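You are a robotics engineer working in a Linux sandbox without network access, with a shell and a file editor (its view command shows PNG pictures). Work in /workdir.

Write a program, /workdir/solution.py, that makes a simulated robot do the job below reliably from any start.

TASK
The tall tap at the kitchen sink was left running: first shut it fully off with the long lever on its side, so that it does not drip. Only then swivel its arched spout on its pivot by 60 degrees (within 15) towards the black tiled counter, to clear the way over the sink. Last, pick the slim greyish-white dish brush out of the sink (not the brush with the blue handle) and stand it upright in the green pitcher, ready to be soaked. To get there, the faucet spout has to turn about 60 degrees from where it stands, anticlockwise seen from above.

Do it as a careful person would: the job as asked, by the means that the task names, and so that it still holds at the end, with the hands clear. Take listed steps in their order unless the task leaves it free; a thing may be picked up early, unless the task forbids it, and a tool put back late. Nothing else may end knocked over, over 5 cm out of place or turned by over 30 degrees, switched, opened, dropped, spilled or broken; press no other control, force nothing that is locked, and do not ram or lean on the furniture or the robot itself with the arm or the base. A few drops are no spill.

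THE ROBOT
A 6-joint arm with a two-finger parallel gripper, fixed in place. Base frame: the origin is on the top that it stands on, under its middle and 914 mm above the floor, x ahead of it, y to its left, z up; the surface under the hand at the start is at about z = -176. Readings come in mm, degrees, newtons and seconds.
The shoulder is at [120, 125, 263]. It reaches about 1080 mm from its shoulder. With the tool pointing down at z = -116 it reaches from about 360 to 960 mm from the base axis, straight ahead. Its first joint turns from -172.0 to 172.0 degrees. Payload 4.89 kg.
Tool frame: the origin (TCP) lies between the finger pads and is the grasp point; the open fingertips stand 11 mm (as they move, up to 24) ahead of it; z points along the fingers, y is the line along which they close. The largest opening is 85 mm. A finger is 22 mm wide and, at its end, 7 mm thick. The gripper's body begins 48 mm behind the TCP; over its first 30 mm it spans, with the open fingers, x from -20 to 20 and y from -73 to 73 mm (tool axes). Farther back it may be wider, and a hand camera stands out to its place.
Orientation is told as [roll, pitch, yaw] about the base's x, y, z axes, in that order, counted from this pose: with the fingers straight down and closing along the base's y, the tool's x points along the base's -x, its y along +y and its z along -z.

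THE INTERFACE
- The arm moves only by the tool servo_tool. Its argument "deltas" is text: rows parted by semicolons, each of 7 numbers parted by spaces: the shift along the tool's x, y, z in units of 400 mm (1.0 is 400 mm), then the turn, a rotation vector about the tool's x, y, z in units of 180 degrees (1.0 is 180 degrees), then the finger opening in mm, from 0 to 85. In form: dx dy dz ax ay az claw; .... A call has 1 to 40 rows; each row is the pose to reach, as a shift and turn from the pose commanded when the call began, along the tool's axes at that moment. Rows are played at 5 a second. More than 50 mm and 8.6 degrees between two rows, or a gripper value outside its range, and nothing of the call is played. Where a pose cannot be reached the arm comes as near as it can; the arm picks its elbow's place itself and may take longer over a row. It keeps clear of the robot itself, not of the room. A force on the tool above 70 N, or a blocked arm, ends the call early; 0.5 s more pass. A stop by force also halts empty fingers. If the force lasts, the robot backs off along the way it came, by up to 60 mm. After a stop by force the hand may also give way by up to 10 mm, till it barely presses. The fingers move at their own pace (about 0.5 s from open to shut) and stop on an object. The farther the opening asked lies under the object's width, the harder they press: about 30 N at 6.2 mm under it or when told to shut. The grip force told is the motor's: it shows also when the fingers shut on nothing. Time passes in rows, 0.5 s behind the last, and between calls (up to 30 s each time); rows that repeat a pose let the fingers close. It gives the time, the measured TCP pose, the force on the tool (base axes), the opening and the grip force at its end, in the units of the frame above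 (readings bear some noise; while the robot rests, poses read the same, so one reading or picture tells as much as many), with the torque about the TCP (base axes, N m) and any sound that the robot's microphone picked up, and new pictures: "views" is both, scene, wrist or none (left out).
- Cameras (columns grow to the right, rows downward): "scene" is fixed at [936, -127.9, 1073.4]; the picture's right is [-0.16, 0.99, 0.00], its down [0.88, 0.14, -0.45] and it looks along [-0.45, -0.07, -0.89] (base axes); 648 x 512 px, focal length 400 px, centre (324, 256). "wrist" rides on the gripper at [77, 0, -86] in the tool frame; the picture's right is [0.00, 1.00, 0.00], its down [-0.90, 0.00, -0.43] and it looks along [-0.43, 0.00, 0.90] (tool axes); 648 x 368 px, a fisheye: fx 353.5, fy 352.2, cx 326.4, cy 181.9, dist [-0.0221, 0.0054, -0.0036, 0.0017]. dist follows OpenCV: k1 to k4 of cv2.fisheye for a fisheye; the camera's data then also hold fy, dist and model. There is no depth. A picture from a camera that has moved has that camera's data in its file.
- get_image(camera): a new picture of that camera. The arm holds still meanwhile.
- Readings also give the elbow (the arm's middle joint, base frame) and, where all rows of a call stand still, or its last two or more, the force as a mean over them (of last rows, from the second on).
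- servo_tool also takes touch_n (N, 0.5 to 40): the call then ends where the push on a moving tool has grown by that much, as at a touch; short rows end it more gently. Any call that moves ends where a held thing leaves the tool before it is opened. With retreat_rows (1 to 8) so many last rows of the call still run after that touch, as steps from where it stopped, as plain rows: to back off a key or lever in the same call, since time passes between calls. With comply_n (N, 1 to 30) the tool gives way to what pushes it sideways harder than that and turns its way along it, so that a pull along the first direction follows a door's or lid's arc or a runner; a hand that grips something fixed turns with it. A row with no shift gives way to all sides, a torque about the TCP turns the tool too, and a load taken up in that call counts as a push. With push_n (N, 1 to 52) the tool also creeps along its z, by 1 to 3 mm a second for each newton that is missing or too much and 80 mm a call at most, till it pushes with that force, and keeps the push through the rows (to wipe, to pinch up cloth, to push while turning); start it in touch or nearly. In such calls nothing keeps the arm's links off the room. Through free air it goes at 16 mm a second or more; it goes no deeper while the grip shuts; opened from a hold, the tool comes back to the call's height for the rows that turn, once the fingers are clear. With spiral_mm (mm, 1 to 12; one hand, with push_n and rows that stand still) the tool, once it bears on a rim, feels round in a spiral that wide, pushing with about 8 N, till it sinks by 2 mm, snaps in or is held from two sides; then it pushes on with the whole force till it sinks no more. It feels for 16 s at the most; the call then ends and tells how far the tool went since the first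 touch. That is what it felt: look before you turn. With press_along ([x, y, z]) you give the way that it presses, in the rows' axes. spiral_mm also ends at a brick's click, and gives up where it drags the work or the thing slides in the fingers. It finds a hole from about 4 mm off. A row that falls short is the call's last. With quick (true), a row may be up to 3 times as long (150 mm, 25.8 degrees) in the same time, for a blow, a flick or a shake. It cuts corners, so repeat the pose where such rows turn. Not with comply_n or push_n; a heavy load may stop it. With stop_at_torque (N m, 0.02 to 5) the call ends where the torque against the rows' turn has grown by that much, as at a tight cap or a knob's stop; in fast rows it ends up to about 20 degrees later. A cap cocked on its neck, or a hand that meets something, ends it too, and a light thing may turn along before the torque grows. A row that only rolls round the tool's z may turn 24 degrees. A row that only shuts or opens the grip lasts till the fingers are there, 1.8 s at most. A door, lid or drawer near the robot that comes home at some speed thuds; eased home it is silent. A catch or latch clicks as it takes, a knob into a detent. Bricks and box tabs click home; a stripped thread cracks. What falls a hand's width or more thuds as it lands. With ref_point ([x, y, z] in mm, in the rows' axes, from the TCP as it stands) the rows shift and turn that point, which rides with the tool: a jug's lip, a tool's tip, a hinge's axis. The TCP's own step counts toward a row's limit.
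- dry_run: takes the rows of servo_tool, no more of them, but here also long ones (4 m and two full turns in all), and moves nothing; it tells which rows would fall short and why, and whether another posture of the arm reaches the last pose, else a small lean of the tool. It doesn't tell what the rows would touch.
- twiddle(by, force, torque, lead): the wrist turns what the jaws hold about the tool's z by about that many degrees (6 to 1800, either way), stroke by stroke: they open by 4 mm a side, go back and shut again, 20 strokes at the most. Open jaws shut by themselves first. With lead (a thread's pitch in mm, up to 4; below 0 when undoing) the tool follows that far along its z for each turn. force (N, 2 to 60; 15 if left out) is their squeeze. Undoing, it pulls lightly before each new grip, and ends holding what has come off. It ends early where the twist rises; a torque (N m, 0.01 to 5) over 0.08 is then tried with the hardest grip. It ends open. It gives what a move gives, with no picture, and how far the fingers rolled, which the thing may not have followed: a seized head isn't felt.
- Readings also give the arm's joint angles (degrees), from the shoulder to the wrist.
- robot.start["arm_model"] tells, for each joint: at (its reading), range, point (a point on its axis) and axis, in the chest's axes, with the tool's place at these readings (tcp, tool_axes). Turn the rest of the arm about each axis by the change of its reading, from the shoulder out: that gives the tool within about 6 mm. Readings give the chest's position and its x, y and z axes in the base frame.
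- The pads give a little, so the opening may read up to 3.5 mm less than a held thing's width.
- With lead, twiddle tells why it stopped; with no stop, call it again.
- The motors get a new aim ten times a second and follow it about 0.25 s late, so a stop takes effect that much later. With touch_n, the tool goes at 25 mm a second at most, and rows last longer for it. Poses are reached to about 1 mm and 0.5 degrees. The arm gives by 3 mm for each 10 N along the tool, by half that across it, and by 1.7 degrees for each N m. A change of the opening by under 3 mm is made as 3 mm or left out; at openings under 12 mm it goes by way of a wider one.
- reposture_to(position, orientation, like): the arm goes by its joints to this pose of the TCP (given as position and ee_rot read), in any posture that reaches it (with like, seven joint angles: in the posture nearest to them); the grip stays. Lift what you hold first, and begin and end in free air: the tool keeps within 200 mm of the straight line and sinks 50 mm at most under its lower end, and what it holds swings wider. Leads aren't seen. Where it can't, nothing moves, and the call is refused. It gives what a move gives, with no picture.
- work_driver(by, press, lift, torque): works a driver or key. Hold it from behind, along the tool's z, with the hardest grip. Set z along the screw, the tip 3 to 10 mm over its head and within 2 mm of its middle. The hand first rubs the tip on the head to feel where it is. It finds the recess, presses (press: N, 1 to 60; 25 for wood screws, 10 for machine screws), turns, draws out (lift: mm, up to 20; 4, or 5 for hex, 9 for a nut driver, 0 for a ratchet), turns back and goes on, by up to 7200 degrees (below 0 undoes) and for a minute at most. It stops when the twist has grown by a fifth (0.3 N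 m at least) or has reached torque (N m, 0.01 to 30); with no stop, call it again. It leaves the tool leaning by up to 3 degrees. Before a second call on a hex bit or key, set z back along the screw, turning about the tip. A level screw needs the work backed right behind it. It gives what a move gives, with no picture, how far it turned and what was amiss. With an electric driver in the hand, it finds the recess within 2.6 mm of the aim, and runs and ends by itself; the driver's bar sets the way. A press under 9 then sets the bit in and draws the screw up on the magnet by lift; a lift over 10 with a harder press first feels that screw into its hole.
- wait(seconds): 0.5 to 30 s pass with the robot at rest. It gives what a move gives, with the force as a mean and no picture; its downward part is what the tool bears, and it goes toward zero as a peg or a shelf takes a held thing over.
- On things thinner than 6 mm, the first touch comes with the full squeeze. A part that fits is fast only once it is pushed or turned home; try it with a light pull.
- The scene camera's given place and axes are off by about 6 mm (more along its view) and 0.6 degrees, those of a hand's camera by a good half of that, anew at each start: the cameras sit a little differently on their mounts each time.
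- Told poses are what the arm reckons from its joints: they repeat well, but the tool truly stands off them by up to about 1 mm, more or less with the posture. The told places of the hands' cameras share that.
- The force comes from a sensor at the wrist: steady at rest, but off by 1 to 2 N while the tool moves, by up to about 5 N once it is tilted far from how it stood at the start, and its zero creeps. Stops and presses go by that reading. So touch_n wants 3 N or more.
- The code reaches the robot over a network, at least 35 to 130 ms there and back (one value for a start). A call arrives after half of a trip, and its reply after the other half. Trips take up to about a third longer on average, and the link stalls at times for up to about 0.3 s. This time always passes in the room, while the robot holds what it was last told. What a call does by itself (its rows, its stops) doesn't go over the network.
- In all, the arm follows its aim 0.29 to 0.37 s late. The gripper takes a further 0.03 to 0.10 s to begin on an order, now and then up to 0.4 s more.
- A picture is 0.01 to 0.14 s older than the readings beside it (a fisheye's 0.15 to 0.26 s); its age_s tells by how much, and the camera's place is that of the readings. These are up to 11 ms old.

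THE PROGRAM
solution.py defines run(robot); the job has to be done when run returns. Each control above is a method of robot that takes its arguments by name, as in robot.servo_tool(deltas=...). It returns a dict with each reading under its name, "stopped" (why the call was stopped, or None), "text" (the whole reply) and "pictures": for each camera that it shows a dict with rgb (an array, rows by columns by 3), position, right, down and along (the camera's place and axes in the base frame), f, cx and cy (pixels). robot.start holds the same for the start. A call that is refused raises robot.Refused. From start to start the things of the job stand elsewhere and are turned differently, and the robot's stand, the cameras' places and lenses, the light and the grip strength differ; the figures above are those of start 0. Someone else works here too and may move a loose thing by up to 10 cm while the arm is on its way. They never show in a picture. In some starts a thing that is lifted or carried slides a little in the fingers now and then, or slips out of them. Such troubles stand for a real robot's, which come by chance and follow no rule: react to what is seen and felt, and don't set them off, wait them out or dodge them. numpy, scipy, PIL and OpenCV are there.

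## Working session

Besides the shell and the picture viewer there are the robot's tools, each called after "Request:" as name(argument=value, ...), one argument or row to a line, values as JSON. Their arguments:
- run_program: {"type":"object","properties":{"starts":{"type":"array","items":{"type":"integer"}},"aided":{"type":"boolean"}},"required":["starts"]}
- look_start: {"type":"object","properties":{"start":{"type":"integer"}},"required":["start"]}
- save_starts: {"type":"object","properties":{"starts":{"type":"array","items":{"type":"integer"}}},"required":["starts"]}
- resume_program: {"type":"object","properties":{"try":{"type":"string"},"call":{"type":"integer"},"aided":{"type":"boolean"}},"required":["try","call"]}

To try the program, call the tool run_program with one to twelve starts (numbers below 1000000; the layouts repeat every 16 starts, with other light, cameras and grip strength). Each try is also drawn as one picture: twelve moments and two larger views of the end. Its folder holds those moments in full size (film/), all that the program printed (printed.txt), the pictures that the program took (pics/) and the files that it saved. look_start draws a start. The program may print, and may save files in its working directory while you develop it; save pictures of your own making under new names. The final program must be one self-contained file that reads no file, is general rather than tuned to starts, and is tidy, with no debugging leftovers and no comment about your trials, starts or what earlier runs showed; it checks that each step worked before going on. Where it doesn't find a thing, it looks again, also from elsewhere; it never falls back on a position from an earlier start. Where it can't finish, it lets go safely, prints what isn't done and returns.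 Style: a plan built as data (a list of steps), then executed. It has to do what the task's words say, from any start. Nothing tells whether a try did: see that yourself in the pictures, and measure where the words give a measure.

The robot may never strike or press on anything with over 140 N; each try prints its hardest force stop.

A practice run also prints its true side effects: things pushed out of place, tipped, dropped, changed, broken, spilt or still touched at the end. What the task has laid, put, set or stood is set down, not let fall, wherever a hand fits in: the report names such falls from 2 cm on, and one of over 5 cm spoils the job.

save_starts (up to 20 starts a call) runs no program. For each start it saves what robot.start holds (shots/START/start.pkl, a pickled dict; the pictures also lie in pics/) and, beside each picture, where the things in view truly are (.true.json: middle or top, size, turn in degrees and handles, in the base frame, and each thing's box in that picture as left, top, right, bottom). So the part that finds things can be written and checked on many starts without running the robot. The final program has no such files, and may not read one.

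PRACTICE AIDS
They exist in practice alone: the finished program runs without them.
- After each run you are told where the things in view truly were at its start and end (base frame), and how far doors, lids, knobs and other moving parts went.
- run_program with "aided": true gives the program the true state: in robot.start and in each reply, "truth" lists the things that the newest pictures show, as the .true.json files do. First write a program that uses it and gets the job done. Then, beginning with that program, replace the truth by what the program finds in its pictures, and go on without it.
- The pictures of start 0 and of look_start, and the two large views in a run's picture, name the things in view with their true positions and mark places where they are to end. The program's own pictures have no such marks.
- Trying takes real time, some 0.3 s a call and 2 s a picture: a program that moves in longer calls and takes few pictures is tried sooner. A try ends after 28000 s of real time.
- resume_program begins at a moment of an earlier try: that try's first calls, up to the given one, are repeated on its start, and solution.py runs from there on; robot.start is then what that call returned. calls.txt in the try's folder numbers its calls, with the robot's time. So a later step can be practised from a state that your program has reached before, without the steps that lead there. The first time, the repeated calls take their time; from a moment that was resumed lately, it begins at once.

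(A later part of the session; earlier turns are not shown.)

```bash
cd /workdir; python3 -c "
import pickle,json
for s in list(range(16,32))+[37,38,53,54]:
    d=pickle.load(open(f'shots/{s}/start.pkl','rb'))
    p=d['pictures']
    seen={}
    for c in ['scene','wrist']:
        for t in json.load(open(f'shots/{s}/pics/000_{c}.true.json'))['things']:
            t.pop('box',0);seen[t['name']]=t
    print(s,d['position'], p['scene']['position'],p['scene']['f'],p['wrist']['f'],seen['faucet spout']['pivot'],seen['faucet lever']['now'],seen['dish brush']['centre'],seen['stoneware pitcher']['centre'],seen['stoneware pitcher']['yaw'])
"
python3 -c "
from PIL import Image
a=Image.open('/workdir/runs/003_start5/pics/000_scene.png');b=Image.open('/workdir/runs/003_start5/pics/000_wrist.png');c=Image.open('/workdir/shots/6/pics/000_wrist.png')
im=Image.new('RGB',(1296,736));im.paste(a,(0,0));im.paste(b,(648,0));im.paste(c,(648,368));im.save('/workdir/pics/a.png')"
```

```text
16 [231.6, -311.5, 635.1] [ 311.8  -16.7 1171.3] 602.1 353.5 [610.0, -390.0, 5.0] 45.0 [692.0, -190.0, -166.0] [848.0, -89.0, -85.0] -159.0
17 [431.7, -30.3, 530.6] [ 413.2 -133.5 1125.1] 703.4 353.5 [610.0, -390.0, 5.0] 45.0 [692.0, -190.0, -166.0] [846.0, -184.0, -85.0] -41.0
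18 [472.0, 92.0, 587.9] [ 348.5  -83.5 1108.1] 703.4 353.5 [610.0, -390.0, 5.0] 45.0 [692.0, -190.0, -166.0] [823.0, -160.0, -85.0] -72.0
19 [180.7, -343.6, 630.4] [ 490.5  -49.5 1225.3] 639.0 353.5 [610.0, -390.0, 5.0] 45.0 [692.0, -190.0, -166.0] [849.0, -150.0, -85.0] 51.0
20 [463.0, -168.1, 607.8] [ 824.5 -172.4 1150.2] 407.4 353.5 [610.0, -390.0, 5.0] 45.0 [692.0, -190.0, -166.0] [935.0, -148.0, -85.0] -58.0
21 [462.1, 6.2, 533.1] [ 564.1 -537.8 1230.1] 655.1 353.5 [156.0, -707.0, 5.0] 45.0 [355.0, -624.0, -166.0] [518.0, -777.0, -85.0] 171.0
22 [-27.1, -473.4, 640.2] [ 144.1 -361.8 1158.4] 651.7 353.5 [156.0, -636.0, 5.0] 45.0 [355.0, -553.0, -166.0] [472.0, -716.0, -85.0] -10.0
23 [457.2, 126.0, 542.0] [ 998.1  -64.  1415.2] 596.4 353.5 [610.0, -390.0, 5.0] 45.0 [692.0, -190.0, -166.0] [828.0, -71.0, -85.0] 5.0
24 [472.6, -37.9, 612.8] [ 861.3  -50.1 1083.6] 429.7 353.5 [610.0, -390.0, 5.0] 45.0 [692.0, -190.0, -166.0] [845.0, -152.0, -85.0] 40.0
25 [509.1, 67.0, 552.7] [ 432.9 -260.3 1123.3] 511.8 353.5 [610.0, -390.0, 5.0] 45.0 [692.0, -190.0, -166.0] [824.0, -138.0, -85.0] 180.0
26 [505.2, -0.9, 533.7] [ 767.4 -252.  1111.7] 435.7 353.5 [610.0, -390.0, 5.0] 45.0 [692.0, -190.0, -166.0] [836.0, -216.0, -85.0] 75.0
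27 [218.3, -320.9, 596.6] [ 363.2 -219.  1194.9] 520.7 353.5 [610.0, -390.0, 5.0] 45.0 [692.0, -190.0, -166.0] [930.0, -73.0, -85.0] 95.0
28 [383.1, 62.1, 610.9] [ 337.8 -208.5 1139.2] 515.9 353.5 [610.0, -390.0, 5.0] 45.0 [692.0, -190.0, -166.0] [884.0, -69.0, -85.0] 152.0
29 [379.6, 81.0, 615.8] [ 502.9  -81.2 1178.6] 629.0 353.5 [610.0, -390.0, 5.0] 45.0 [692.0, -190.0, -166.0] [888.0, -177.0, -85.0] -126.0
30 [432.9, -193.1, 573.2] [ 411.9 -237.8 1123.5] 538.5 353.5 [610.0, -390.0, 5.0] 45.0 [692.0, -190.0, -166.0] [861.0, -163.0, -85.0] 90.0
31 [538.0, -158.9, 553.8] [ 808.8 -265.2 1129.3] 438.2 353.5 [610.0, -390.0, 5.0] 45.0 [692.0, -190.0, -166.0] [880.0, -68.0, -85.0] -167.0
37 [123.5, -457.8, 602.9] [ 499.2 -775.8 1124.2] 444.4 353.5 [156.0, -707.0, 5.0] 45.0 [355.0, -624.0, -166.0] [519.0, -777.0, -85.0] 171.0
38 [464.8, 11.8, 532.3] [ 482.5 -524.2 1197.9] 616.0 353.5 [156.0, -636.0, 5.0] 45.0 [355.0, -553.0, -166.0] [472.0, -716.0, -85.0] -10.0
53 [300.1, -246.6, 630.1] [ 592.9 -822.7 1112.2] 381.4 353.5 [156.0, -707.0, 5.0] 45.0 [355.0, -624.0, -166.0] [519.0, -777.0, -85.0] 171.0
54 [361.9, -336.6, 571.1] [ 768.6 -626.2 1403.6] 666.0 353.5 [156.0, -636.0, 5.0] 45.0 [355.0, -553.0, -166.0] [472.0, -716.0, -85.0] -10.0
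```

View /workdir/pics/a.png

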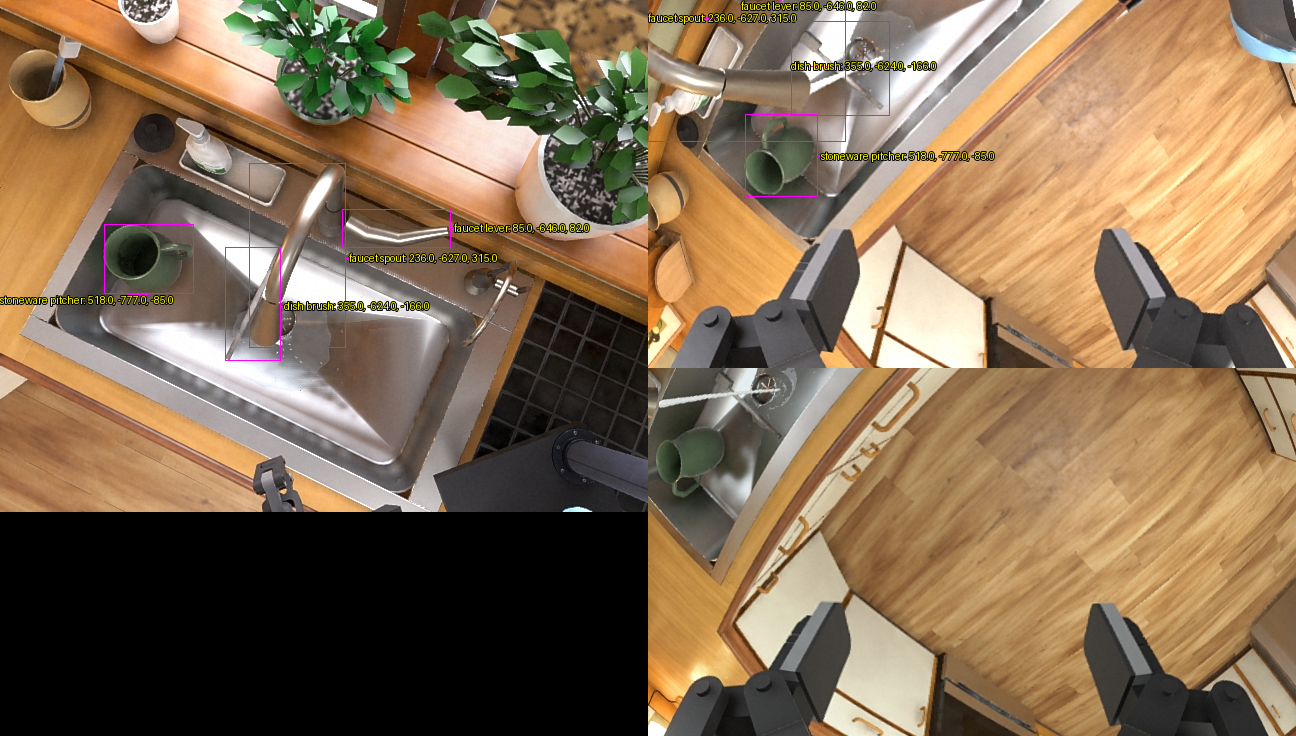

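```bash
mkdir -p /workdir/dev; cd /workdir/dev; cat > lib.py <<'E'
import numpy as np, cv2, pickle, json, glob, os
from PIL import Image
def project(cam,P):
    P=np.asarray(P,float); d=P-np.asarray(cam['position'],float)
    x,y,z=d@np.asarray(cam['right']),d@np.asarray(cam['down']),d@np.asarray(cam['along'])
    if cam.get('model')=='fisheye':
        r=np.hypot(x,y)+1e-9; t=np.arctan2(r,z); k=cam['dist']; t2=t*t
        s=t*(1+t2*(k[0]+t2*(k[1]+t2*(k[2]+t2*k[3]))))/r
        return np.stack([cam['cx']+cam['f']*s*x,cam['cy']+cam['fy']*s*y],-1)
    z=np.maximum(z,1e-3)
    return np.stack([cam['cx']+cam['f']*x/z,cam['cy']+cam['f']*y/z],-1)
def ray(cam,uv):
    uv=np.asarray(uv,float)
    x=(uv[...,0]-cam['cx'])/cam['f']; y=(uv[...,1]-cam['cy'])/cam.get('fy',cam['f'])
    if cam.get('model')=='fisheye':
        r=np.hypot(x,y)+1e-9;k=cam['dist'];t=r.copy()
        for _ in range(8):
            t2=t*t;t=r/(1+t2*(k[0]+t2*(k[1]+t2*(k[2]+t2*k[3]))))
        x,y,z=x/r*np.sin(t),y/r*np.sin(t),np.cos(t)
    else: z=np.ones_like(x)
    d=x[...,None]*np.asarray(cam['right'])+y[...,None]*np.asarray(cam['down'])+z[...,None]*np.asarray(cam['along'])
    return d/np.linalg.norm(d,axis=-1,keepdims=True)
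def tri(obs):
    A=np.zeros((3,3));b=np.zeros(3)
    for cam,uv in obs:
        d=ray(cam,uv);M=np.eye(3)-np.outer(d,d);A+=M;b+=M@np.asarray(cam['position'])
    p=np.linalg.solve(A,b)
    return p,[np.round(project(c,p)-uv,1) for c,uv in obs]
def start(s): return pickle.load(open(f'/workdir/shots/{s}/start.pkl','rb'))
def truth(s):
    seen={}
    for c in ['scene','wrist']:
        for t in json.load(open(f'/workdir/shots/{s}/pics/000_{c}.true.json'))['things']: seen[t['name']]=t
    return seen
def frame(s):
    t=truth(s);a=t['faucet lever']['axis'];p=t['faucet spout']['pivot']
    return p[0],p[1],np.arctan2(a[1],a[0])
def Rz(a): return np.array([[np.cos(a),-np.sin(a),0],[np.sin(a),np.cos(a),0],[0,0,1]])
def toK(cam,fr):
    R=Rz(fr[2]);c=dict(cam)
    c['position']=R.T@(np.asarray(cam['position'])-[fr[0],fr[1],0])
    for k in('right','down','along'): c[k]=R.T@np.asarray(cam[k])
    return c
def ortho(cam,z,u0,u1,v0,v1,res=1.0):
    U,V=np.meshgrid(np.arange(u0,u1,res),np.arange(v1,v0,-res))
    uv=project(cam,np.stack([U,V,np.full_like(U,z)],-1)).astype(np.float32)
    return cv2.remap(cam['rgb'],uv[...,0],uv[...,1],cv2.INTER_CUBIC)
def grid(im,u0,u1,v0,v1,res=1.0,step=50):
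    im=im.copy()
    for u in range(int(np.ceil(u0/step))*step,int(u1),step):
        x=int((u-u0)/res);cv2.line(im,(x,0),(x,8),(255,255,0));cv2.putText(im,str(u),(x-10,20),0,.35,(255,255,0))
        for v in range(int(np.ceil(v0/step))*step,int(v1),step): cv2.circle(im,(x,int((v1-v)/res)),1,(0,255,255),-1)
    for v in range(int(np.ceil(v0/step))*step,int(v1),step):
        y=int((v1-v)/res);cv2.line(im,(0,y),(8,y),(255,255,0));cv2.putText(im,str(v),(10,y+4),0,.35,(255,255,0))
    return im
def save(im,name): Image.fromarray(np.ascontiguousarray(im).astype(np.uint8)).save('/workdir/pics/'+name+'.png')
def load(png):
    c=json.load(open(png[:-4]+'.json'));c={k:(np.array(v) if isinstance(v,list) else v) for k,v in c.items()}
    c['rgb']=np.array(Image.open(png).convert('RGB'));return c
def mosaic(ims,n,scale=1):
    h=max(i.shape[0] for i in ims);w=max(i.shape[1] for i in ims)
    o=np.zeros((h*((len(ims)+n-1)//n),w*n,3),np.uint8)
    for k,i in enumerate(ims): o[k//n*h:k//n*h+i.shape[0],k%n*w:k%n*w+i.shape[1]]=i
    return o if scale==1 else cv2.resize(o,None,fx=scale,fy=scale,interpolation=cv2.INTER_AREA if scale<1 else cv2.INTER_CUBIC)
ALL=sorted(int(os.path.basename(p)) for p in glob.glob('/workdir/shots/*'))
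E
python3 -c "
from lib import *
B=(-750,650,-300,600)
for z in (5,310):
    st=[]
    for s in ALL:
        c=toK(start(s)['pictures']['scene'],frame(s))
        o=ortho(c,z,*B).astype(np.float32);o[o.sum(-1)==0]=np.nan
        st.append(o.astype(np.float16))
    m=np.concatenate([np.nanmedian(np.array([x[r:r+100] for x in st],np.float32),0) for r in range(0,900,100)])
    save(grid(np.nan_to_num(m).astype(np.uint8),*B),f'o{z}')
" 2>/dev/null
```

```text
(no output)
```

View /workdir/pics/o5.png

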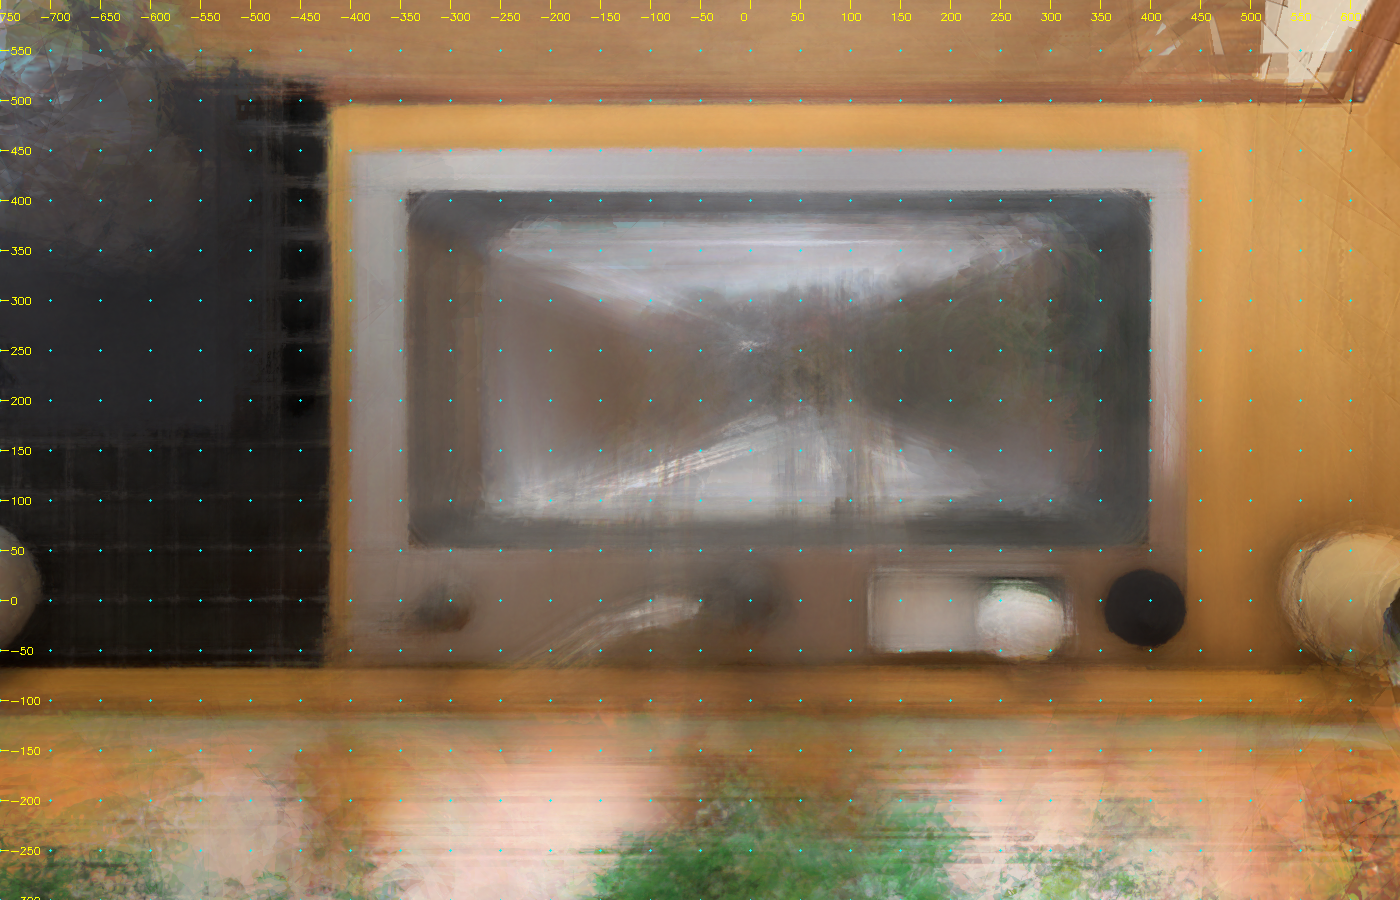

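View /workdir/pics/o310.png

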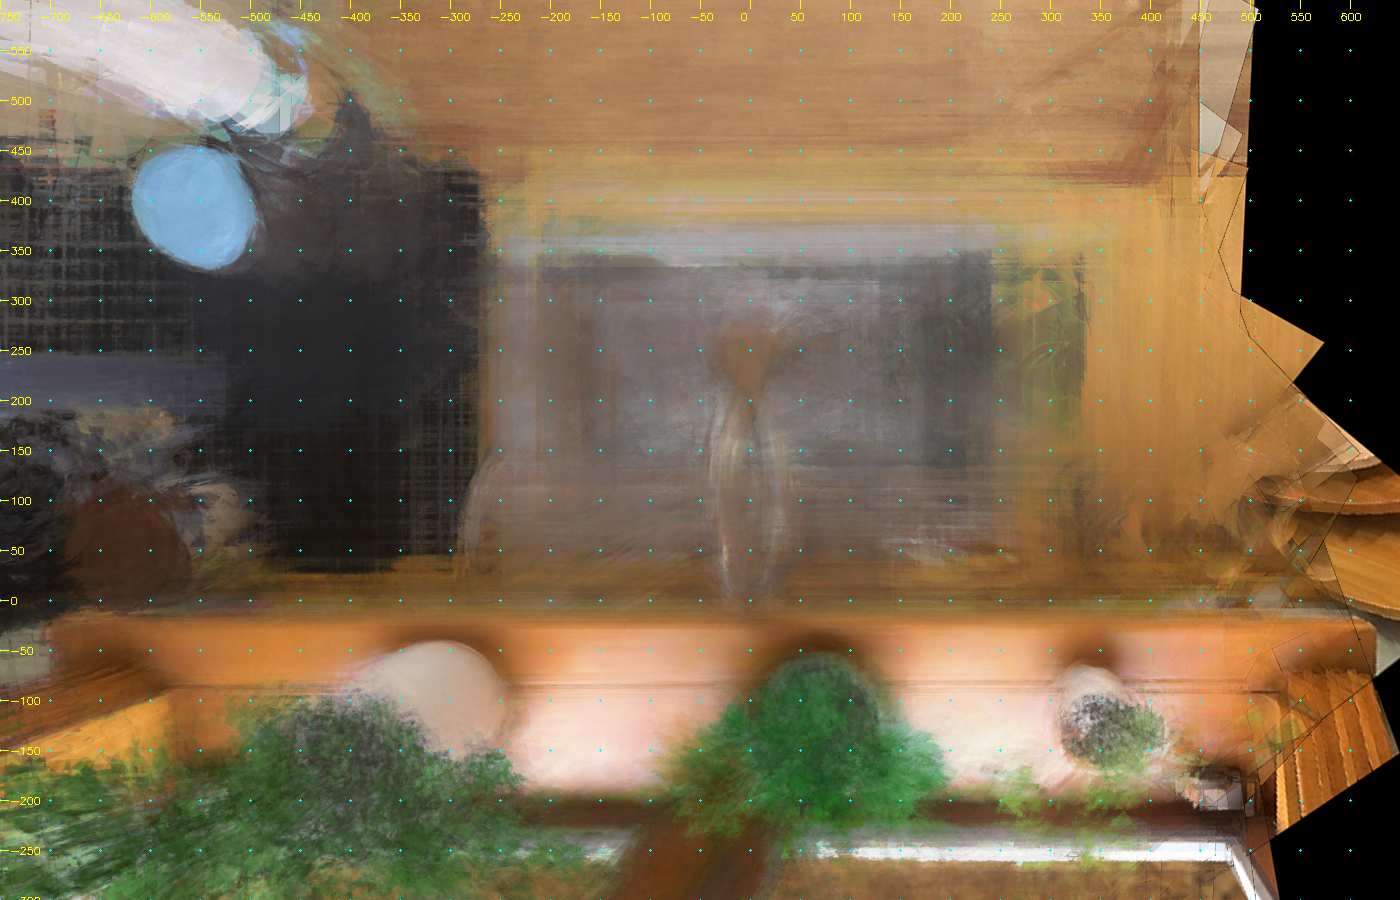

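```bash
cd /workdir/dev; cat > base.py <<'E'
import numpy as np
from scipy.spatial.transform import Rotation as Rot
DOWN=np.diag([-1.,1.,-1.])
def unit(v): v=np.asarray(v,float); return v/np.linalg.norm(v)
def rot(axis,deg): return Rot.from_rotvec(unit(axis)*np.radians(deg)).as_matrix()
def axes(z,x):
    z=unit(z);x=unit(np.asarray(x,float)-np.dot(x,z)*z);return np.stack([x,np.cross(z,x),z],1)
def pose(r): return np.array(r['position'],float),Rot.from_euler('xyz',r['ee_rot'],degrees=True).as_matrix()@DOWN
class Hand:
    def __init__(s,robot):
        s.robot=robot;s.r=robot.start;s.open=85
    def go(s,p,R,opening=None,step=40,turn=7,**kw):
        if opening is not None:s.open=opening
        p0,R0=pose(s.r);d=R0.T@(np.asarray(p,float)-p0);w=Rot.from_matrix(R0.T@R).as_rotvec(degrees=True)
        n=int(max(1,np.ceil(np.linalg.norm(d)/step),np.ceil(np.linalg.norm(w)/turn)))
        assert n<=39
        f=list(np.arange(1,n+1)/n)+[1]
        s.r=s.robot.servo_tool(deltas=';'.join(' '.join('%.5f'%x for x in [*(d*k/400),*(w*k/180),s.open]) for k in f),**kw)
        print('go',np.round(p),s.r['position'],s.r['ee_rot'],s.r['joint angles'],s.r['wrist_force'],s.r['opening'],s.r['stopped'])
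        return s.r
def look(eye,target,up):
    """tool pose putting the wrist camera at eye looking at target"""
    C=axes(np.subtract(target,eye),up)
    R=C@axes([-0.43,0,0.90],[0.9,0,0.43]).T
    return np.asarray(eye,float)-R@[77,0,-86],R
E
cat > kin.py <<'E'
from base import *
class Arm:
    def __init__(s,st):
        m=st['arm_model'];k=[0,1,3,4,5,6];c=np.array(st['chest position'])
        s.q0=np.array(m['at'])[k];s.pt=np.array(m['point'])[k]+c;s.ax=np.array(m['axis'])[k];s.ax/=np.linalg.norm(s.ax,axis=1)[:,None]
        s.rng=np.array(m['range'])[k];s.tcp=np.array(m['tcp'])+c;s.R=np.array(m['tool_axes']).T
    def fk(s,q):
        R=np.eye(3);t=np.zeros(3);P=[];A=[]
        for i in range(6):
            P.append(R@s.pt[i]+t);A.append(R@s.ax[i])
            J=rot(s.ax[i],q[i]-s.q0[i]);t=t+R@(s.pt[i]-J@s.pt[i]);R=R@J
        return R@s.tcp+t,R@s.R,np.array(P),np.array(A)
    def ik(s,p,R,q):
        q=np.array(q,float)
        for _ in range(60):
            p1,R1,P,A=s.fk(q);e=np.r_[p-p1,200*Rot.from_matrix(R@R1.T).as_rotvec()]
            if np.linalg.norm(e)<.1:return q
            J=np.r_[np.cross(A,p1-P).T,200*A.T]
            d=np.degrees(np.linalg.solve(J.T@J+np.eye(6)*10,J.T@e));q+=d*min(1,10/abs(d).max())
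        return None
E
cat > survey1.py <<'E'
O=np.array([610,-390,0.])
VIEWS=[((-60,260,640),(30,230,0),(-1,0,0)),
((-200,300,560),(0,60,100),(-1,1,0)),
((-150,400,420),(-100,0,150),(0,0,1)),
((-170,300,260),(-130,0,110),(0,0,1)),
((-150,200,230),(-130,0,110),(0,0,1)),
((-150,130,300),(-150,-20,100),(0,0,1)),
((-200,300,400),(-100,0,150),(0,0,1)),
((-300,260,460),(0,100,280),(0,0,1)),
((-330,200,480),(0,100,280),(0,0,1)),
((-200,380,560),(30,230,0),(-1,0,0)),
((20,400,330),(82,200,-170),(-1,0,0)),
((60,350,150),(82,200,-170),(-1,0,0)),
((60,350,50),(82,220,-170),(-1,0,0)),
((60,380,330),(82,200,-170),(-1,0,0)),
((180,330,330),(250,300,-50),(-1,0,0)),
]
def run(robot):
    h=Hand(robot)
    for e,t,u in VIEWS:
        p,R=look(O+e,O+t,u)
        h.go(p,R,views='both')
E
python3 -c "
from kin import *; import lib
exec(open('survey1.py').read())
a=Arm(lib.start(0));q=a.q0
np.set_printoptions(suppress=True,precision=0,linewidth=200)
for e,t,u in VIEWS:
    p,R=look(O+e,O+t,u);q2=a.ik(p,R,q)
    if q2 is None: print('fail');continue
    q=q2;_,_,P,A=a.fk(q);print(p-O,np.round(R[:,2]*100),q,'elbow',P[2]-O,'w1',P[3]-O,'w2',P[4]-O)
"
```

```text
[-13. 255. 535.] [-30.  -4. -95.] [-24.  19.  52.  56.  99. -22.] elbow [-418.  339.  664.] w1 [-79. 189. 792.] w2 [-28. 305. 792.]
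[-140.  234.  486.] [  6. -15. -99.] [-36. -13.  98.  93.  95.   9.] elbow [-626.  454.  676.] w1 [-310.  225.  712.] w2 [-235.  328.  712.]
[-141.  327.  331.] [ 12. -98. -14.] [  6.  11. 136. 155. 172. -98.] elbow [-470.  405.  680.] w1 [-256.  428.  352.] w2 [-269.  554.  352.]
[-159.  216.  182.] [ 13. -99.  -1.] [ -11.   60.  125.  272.  161. -178.] elbow [-188.  326.  476.] w1 [-220.  332.   85.] w2 [-195.  457.   85.]
[-142.  122.  145.] [ 10. -99.  -9.] [ -25.   62.  123.  265.  149. -171.] elbow [-205.  240.  460.] w1 [-236.  254.   69.] w2 [-183.  369.   69.]
[-150.   89.  192.] [  0. -89. -46.] [ -31.   34.  135.  213.  139. -143.] elbow [-346.  274.  617.] w1 [-277.  232.  234.] w2 [-211.  341.  234.]
[-179.  237.  306.] [ 31. -93. -22.] [ -13.   23.  147.  236.  147. -160.] elbow [-386.  360.  654.] w1 [-321.  345.  268.] w2 [-293.  469.  268.]
fail
[-254.  177.  396.] [ 95. -29.  -8.] [-124.   78.  216.  219.   18. -345.] elbow [-776.   42.  355.] w1 [-575.  340.  512.] w2 [-470.  269.  512.]
[-129.  356.  472.] [ -7. -26. -96.] [-158.  -17.  290.  282.   78. -157.] elbow [-432.  429.  669.] w1 [-68. 573. 689.] w2 [-21. 455. 689.]
[ 65. 360. 231.] [-33. -35. -88.] [-164.  -65.  328.  289.   76. -157.] elbow [-178.  487.  445.] w1 [197. 592. 402.] w2 [231. 470. 402.]
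fail
fail
fail
fail
```

```bash
cd /workdir/dev; cat > survey1.py <<'E'
O=np.array([610,-390,0.])
VIEWS=[((-60,260,640),(30,230,0),(-1,0,0)),
((-200,300,560),(0,60,100),(-1,1,0)),
((-170,330,400),(-100,0,150),(-.3,0,-1)),
((-170,280,220),(-130,0,130),(0,0,-1)),
((-150,180,170),(-130,0,110),(0,0,-1)),
((-150,170,260),(-150,-20,100),(0,0,-1)),
((-200,300,400),(-100,0,150),(-.3,0,-1)),
((-300,260,400),(0,100,250),(0,0,-1)),
((-300,200,400),(0,50,230),(0,0,-1)),
((-200,380,560),(30,230,0),(-1,0,0)),
((20,400,330),(82,200,-170),(-1,0,0)),
((20,330,150),(82,220,-170),(-1,0,0)),
((0,270,30),(82,220,-170),(-1,0,0)),
((60,380,330),(82,200,-170),(-1,0,0)),
((150,350,330),(250,300,-50),(-1,0,0)),
]
def run(robot):
    h=Hand(robot)
    for e,t,u in VIEWS:
        p,R=look(O+e,O+t,u)
        h.go(p,R,views='both')
E
cat > chk.py <<'E'
from kin import *; import lib,sys
np.set_printoptions(suppress=True,precision=0,linewidth=200)
def follow(a,q,p,R):
    p0,R0,_,_=a.fk(q);w=Rot.from_matrix(R0.T@R).as_rotvec()
    for f in np.linspace(0,1,12)[1:]:
        q=a.ik(p0+f*(p-p0),R0@Rot.from_rotvec(w*f).as_matrix(),q)
        if q is None: return None
    return q
if __name__=='__main__':
  exec(open(sys.argv[1]).read())
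  a=Arm(lib.start(0));q=a.q0
  for e,t,u in VIEWS:
    p,R=look(O+e,O+t,u);q2=follow(a,q,p,R)
    if q2 is None: print('fail');continue
    q=q2;_,_,P,A=a.fk(q);print(p-O,np.round(R[:,2]*100),q,'elbow',P[2]-O,'w1',P[3]-O,'w2',P[4]-O,'wc',p-242*R[:,2]-O)
E
python3 chk.py survey1.py
```

```text
[-13. 255. 535.] [-30.  -4. -95.] [-24.  19.  52.  56.  99. -22.] elbow [-418.  339.  664.] w1 [-79. 189. 792.] w2 [-28. 305. 792.] wc [ 60. 266. 765.]
[-140.  234.  486.] [  6. -15. -99.] [-36. -13.  98.  93.  95.   9.] elbow [-626.  454.  676.] w1 [-310.  225.  712.] w2 [-235.  328.  712.] wc [-155.  270.  725.]
[-137.  227.  359.] [ -4. -50. -86.] [-24.  -9. 119. 121. 118.  36.] elbow [-606.  422.  683.] w1 [-269.  273.  549.] w2 [-218.  389.  549.] wc [-128.  349.  568.]
[-154.  166.  217.] [ 10. -72. -68.] [-29.  12. 141. 186. 126.  43.] elbow [-469.  354.  679.] w1 [-313.  269.  329.] w2 [-253.  381.  329.] wc [-179.  340.  383.]
[-137.   65.  166.] [  8. -72. -69.] [-40.  26. 134. 197. 120.  34.] elbow [-400.  275.  644.] w1 [-299.  192.  274.] w2 [-218.  290.  274.] wc [-157.  239.  334.]
[-150.   64.  213.] [  0. -41. -91.] [-46.   9. 126. 154. 107.  41.] elbow [-497.  344.  682.] w1 [-307.  145.  403.] w2 [-215.  233.  403.] wc [-150.  164.  434.]
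[-157.  203.  355.] [  1. -47. -88.] [-30. -12. 123. 126. 114.  23.] elbow [-624.  441.  678.] w1 [-307.  256.  541.] w2 [-243.  366.  541.] wc [-160.  318.  568.]
[-199.  206.  385.] [ 57. -31. -76.] [-62. -39. 141. 138.  69. -27.] elbow [-671.  628.  594.] w1 [-489.  291.  510.] w2 [-377.  352.  510.] wc [-338.  280.  569.]
[-199.  149.  379.] [ 55. -27. -79.] [-67. -31. 137. 136.  67. -34.] elbow [-628.  592.  629.] w1 [-481.  245.  520.] w2 [-364.  295.  520.] wc [-331.  215.  571.]
[-129.  356.  472.] [ -7. -26. -96.] [-14. -10.  96.  86. 105. -13.] elbow [-620.  415.  682.] w1 [-240.  320.  706.] w2 [-210.  443.  706.] wc [-113.  419.  705.]
[ 65. 360. 231.] [-33. -35. -88.] [ -7.  32.  80.  94. 113.   1.] elbow [-326.  371.  624.] w1 [ 35. 330. 474.] w2 [ 49. 456. 474.] wc [144. 445. 444.]
[ 72. 296.  52.] [-26. -31. -91.] [-13.  44.  91. 123. 111.  -8.] elbow [-261.  332.  569.] w1 [ 11. 270. 293.] w2 [ 40. 394. 293.] wc [135. 372. 273.]
[ 71. 248. -58.] [ -7. -24. -97.] [-19.  53.  98. 152. 105. -19.] elbow [-227.  283.  518.] w1 [-49. 220. 174.] w2 [ -7. 340. 174.] wc [ 87. 306. 176.]
[ 97. 343. 227.] [-39. -31. -87.] [ -8.  39.  70.  86. 111.   0.] elbow [-287.  359.  595.] w1 [ 82. 306. 474.] w2 [100. 432. 474.] wc [192. 418. 436.]
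[209. 337. 232.] [-19. -13. -97.] [-11.  47.  53.  91.  99. -10.] elbow [-245.  337.  554.] w1 [134. 263. 484.] w2 [158. 387. 484.] wc [255. 368. 467.]
```

```bash
cd /workdir/dev; cat > survey1.py <<'E'
O=np.array([610,-390,0.])
VIEWS=[((-60,260,640),(30,230,0),(-1,0,0)),
((-200,300,560),(0,60,100),(-1,1,0)),
((-170,330,400),(-100,0,150),(-.3,0,-1)),
((-170,280,240),(-130,0,130),(0,0,-1)),
((-170,300,240),(-200,0,230),(0,0,-1)),
((-150,180,270),(-150,-20,100),(0,0,-1)),
((-200,300,400),(-100,0,150),(-.3,0,-1)),
((-300,260,400),(0,100,250),(0,0,-1)),
((-300,200,400),(0,50,230),(0,0,-1)),
((-200,420,560),(30,230,0),(-1,0,0)),
((60,440,560),(82,200,-170),(-1,0,0)),
((60,440,330),(82,200,-170),(-1,0,0)),
((150,420,330),(250,300,-50),(-1,0,0)),
]
def run(robot):
    h=Hand(robot)
    for e,t,u in VIEWS:
        p,R=look(O+e,O+t,u)
        h.go(p,R,views='both')
E
python3 chk.py survey1.py; cat base.py survey1.py > ../solution.py
```

```text
[-13. 255. 535.] [-30.  -4. -95.] [-24.  19.  52.  56.  99. -22.] elbow [-418.  339.  664.] w1 [-79. 189. 792.] w2 [-28. 305. 792.] wc [ 60. 266. 765.]
[-140.  234.  486.] [  6. -15. -99.] [-36. -13.  98.  93.  95.   9.] elbow [-626.  454.  676.] w1 [-310.  225.  712.] w2 [-235.  328.  712.] wc [-155.  270.  725.]
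[-137.  227.  359.] [ -4. -50. -86.] [-24.  -9. 119. 121. 118.  36.] elbow [-606.  422.  683.] w1 [-269.  273.  549.] w2 [-218.  389.  549.] wc [-128.  349.  568.]
[-154.  166.  230.] [ 10. -68. -73.] [-30.   7. 140. 177. 123.  43.] elbow [-501.  370.  685.] w1 [-316.  263.  356.] w2 [-252.  373.  356.] wc [-177.  330.  406.]
[-181.  189.  269.] [ -9. -88. -46.] [-18.  11. 139. 173. 150.  64.] elbow [-474.  372.  681.] w1 [-287.  311.  342.] w2 [-247.  431.  342.] wc [-160.  402.  380.]
[-150.   75.  223.] [  0. -41. -91.] [-46.   8. 126. 151. 107.  42.] elbow [-506.  355.  684.] w1 [-307.  153.  413.] w2 [-217.  241.  413.] wc [-150.  173.  444.]
[-157.  203.  355.] [  1. -47. -88.] [-30. -12. 123. 126. 114.  23.] elbow [-624.  441.  678.] w1 [-307.  256.  541.] w2 [-243.  366.  541.] wc [-160.  318.  568.]
[-199.  206.  385.] [ 57. -31. -76.] [-62. -39. 141. 138.  69. -27.] elbow [-671.  628.  594.] w1 [-489.  291.  510.] w2 [-377.  352.  510.] wc [-338.  280.  569.]
[-199.  149.  379.] [ 55. -27. -79.] [-67. -31. 137. 136.  67. -34.] elbow [-628.  592.  629.] w1 [-481.  245.  520.] w2 [-364.  295.  520.] wc [-331.  215.  571.]
[-130.  391.  473.] [ -7. -32. -94.] [ -7.  -9.  96.  85. 109.  -6.] elbow [-615.  405.  683.] w1 [-227.  355.  705.] w2 [-211.  481.  705.] wc [-112.  468.  702.]
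[ 96. 406. 456.] [-41. -29. -87.] [ -4.  39.  33.  49. 108.   4.] elbow [-280.  379.  591.] w1 [ 94. 354. 706.] w2 [102. 481. 706.] wc [194. 475. 666.]
[ 97. 393. 231.] [-39. -40. -83.] [ -3.  40.  68.  83. 115.   8.] elbow [-278.  384.  590.] w1 [ 95. 366. 473.] w2 [101. 493. 473.] wc [192. 489. 432.]
[208. 390. 235.] [-20. -30. -93.] [ -4.  48.  53.  90. 108.  -1.] elbow [-236.  373.  549.] w1 [148. 343. 480.] w2 [158. 469. 480.] wc [256. 461. 461.]
```

Request:
run_program(
  starts=[0],
)

```text
start 0: the program ran to its end; ended at 26 s after 13 calls; force stops 0; side effects: none; picture: runs/004_start0/film.png
truly, at the start (base frame, mm): faucet lever middle [517.0, -396.0, 82.0], turned to 45.0 degrees (shut 0.0, open 45.0); faucet spout middle [610.0, -276.0, 315.0], turned to 0.0 degrees (shut 0.0, open 60.0); dish brush middle [692.0, -190.0, -166.0], turned -90.0 degrees; stoneware pitcher middle [848.0, -89.0, -85.0], turned -159.0 degrees
truly, at the end (base frame, mm): faucet lever middle [517.0, -396.0, 82.0], turned to 45.0 degrees (shut 0.0, open 45.0); faucet spout middle [610.0, -276.0, 315.0], turned to 0.0 degrees (shut 0.0, open 60.0); dish brush middle [692.0, -190.0, -166.0], turned -90.0 degrees; stoneware pitcher middle [848.0, -89.0, -85.0], turned -159.0 degrees; soap dispenser pump middle [885.0, -400.0, 168.0], slid to -0.0 (shut 0.0, open 13.0); soap dispenser middle [875.0, -400.0, 78.0], turned 180.0 degrees
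truly, parts that move: faucet lever turns from 0 (shut) to 45 (open) degrees: 45 at the start, 45 to 45 on the way, 45 at the end; faucet spout turns from 0 (shut) to 60 (open) degrees: 0 at the start, 0 to 0 on the way, 0 at the end; drinking water lever turns from 0 (shut) to 60 (open) degrees: 0 at the start, 0 to 0 on the way, 0 at the end; soap dispenser pump slides from 0 (shut) to 13 (open) mm: -0 at the start, -0 to -0 on the way, -0 at the end; sink window right crank turns from 0 (shut) to 720 (open) degrees: 0 at the start, 0 to 0 on the way, 0 at the end
go [ 597. -135.  535.] [597.7, -134.9, 534.8] [-2.9, 17.5, -0.9] [-23.9, 19.4, 0.0, 51.7, 56.0, 99.4, -22.2] [-0.7, 0.3, 0.2] 85.2 None
go [ 470. -156.  486.] [469.7, -155.9, 486.4] [-3.4, -8.4, -44.2] [-36.0, -13.5, 0.0, 98.3, 92.6, 94.5, 8.1] [-0.2, 0.5, 0.0] 85.2 None
go [ 473. -163.  359.] [472.1, -162.8, 358.8] [-17.2, -25.5, -58.7] [-23.9, -8.7, 0.0, 118.8, 121.2, 118.6, 35.8] [0.3, 1.2, -0.6] 85.2 None
go [ 456. -224.  230.] [456.1, -224.0, 229.8] [0.0, -43.0, -82.1] [-30.0, 7.0, 0.0, 139.7, 176.4, 122.6, 43.3] [0.5, 2.3, -1.1] 85.2 None
go [ 429. -201.  269.] [431.7, -203.1, 264.9] [-0.2, -60.4, -94.1] [-19.2, 10.1, 0.0, 139.5, 173.7, 147.2, 61.7] [0.5, 2.0, -1.6] 85.2 None
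go [ 460. -315.  223.] [459.9, -315.5, 222.8] [-0.1, -24.1, -90.1] [-45.5, 7.6, 0.0, 126.1, 151.3, 106.8, 42.0] [-0.6, 1.9, -0.4] 85.2 None
go [ 453. -187.  355.] [452.8, -187.3, 354.8] [-16.1, -23.7, -53.0] [-30.2, -12.2, 0.0, 122.8, 126.4, 114.0, 22.8] [-0.1, 1.2, -1.3] 85.2 None
go [ 411. -184.  385.] [411.4, -183.5, 385.2] [0.2, -40.7, -28.3] [-61.4, -38.9, 0.0, 141.2, 138.0, 69.0, -26.4] [0.3, 2.4, -1.2] 85.2 None
go [ 411. -241.  379.] [411.5, -240.9, 379.0] [-0.1, -37.6, -26.5] [-67.1, -30.6, 0.0, 136.7, 136.5, 66.7, -34.1] [0.0, 2.4, -1.4] 85.2 None
go [480.   1. 473.] [479.6, 1.4, 473.2] [-18.9, 4.1, -1.1] [-7.3, -9.1, 0.0, 95.8, 84.7, 109.2, -6.4] [0.4, 0.4, -0.8] 85.2 None
go [706.  16. 456.] [705.4, 14.5, 455.9] [-19.6, 22.7, -8.2] [-4.0, 39.6, 0.0, 33.2, 48.8, 108.0, 4.1] [-0.6, 0.3, 0.1] 85.2 None
go [707.   3. 231.] [707.9, 1.9, 231.0] [-27.7, 20.7, -10.4] [-2.7, 39.8, 0.0, 67.6, 83.2, 114.8, 8.0] [-0.1, 0.1, 0.6] 85.2 None
go [818.   0. 235.] [818.2, 0.0, 235.2] [-18.2, 10.9, -3.4] [-4.4, 47.7, 0.0, 52.5, 89.6, 108.4, -1.0] [-0.9, -0.6, 0.4] 85.2 None
```

```bash
cd /workdir/dev; ls ../runs/004_start0 ../runs/004_start0/pics | head -50; python3 -c "
from lib import *
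f=sorted(glob.glob('../runs/004_start0/pics/*wrist.png'))
print(f)
save(mosaic([load(x)['rgb'] for x in f[-13:-7]],2),'a');save(mosaic([load(x)['rgb'] for x in f[-7:]],2),'b')"
```

```text
../runs/004_start0:
calls.txt
film
film.png
pics
printed.txt
solution.py

../runs/004_start0/pics:
000_scene.json
000_scene.png
000_wrist.json
000_wrist.png
001_scene.json
001_scene.png
001_wrist.json
001_wrist.png
002_scene.json
002_scene.png
002_wrist.json
002_wrist.png
003_scene.json
003_scene.png
003_wrist.json
003_wrist.png
004_scene.json
004_scene.png
004_wrist.json
004_wrist.png
005_scene.json
005_scene.png
005_wrist.json
005_wrist.png
006_scene.json
006_scene.png
006_wrist.json
006_wrist.png
007_scene.json
007_scene.png
007_wrist.json
007_wrist.png
008_scene.json
008_scene.png
008_wrist.json
008_wrist.png
009_scene.json
009_scene.png
009_wrist.json
009_wrist.png
010_scene.json
['../runs/004_start0/pics/000_wrist.png', '../runs/004_start0/pics/001_wrist.png', '../runs/004_start0/pics/002_wrist.png', '../runs/004_start0/pics/003_wrist.png', '../runs/004_start0/pics/004_wrist.png', '../runs/004_start0/pics/005_wrist.png', '../runs/004_start0/pics/006_wrist.png', '../runs/004_start0/pics/007_wrist.png', '../runs/004_start0/pics/008_wrist.png', '../runs/004_start0/pics/009_wrist.png', '../runs/004_start0/pics/010_wrist.png', '../runs/004_start0/pics/011_wrist.png', '../runs/004_start0/pics/012_wrist.png', '../runs/004_start0/pics/013_wrist.png']
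```

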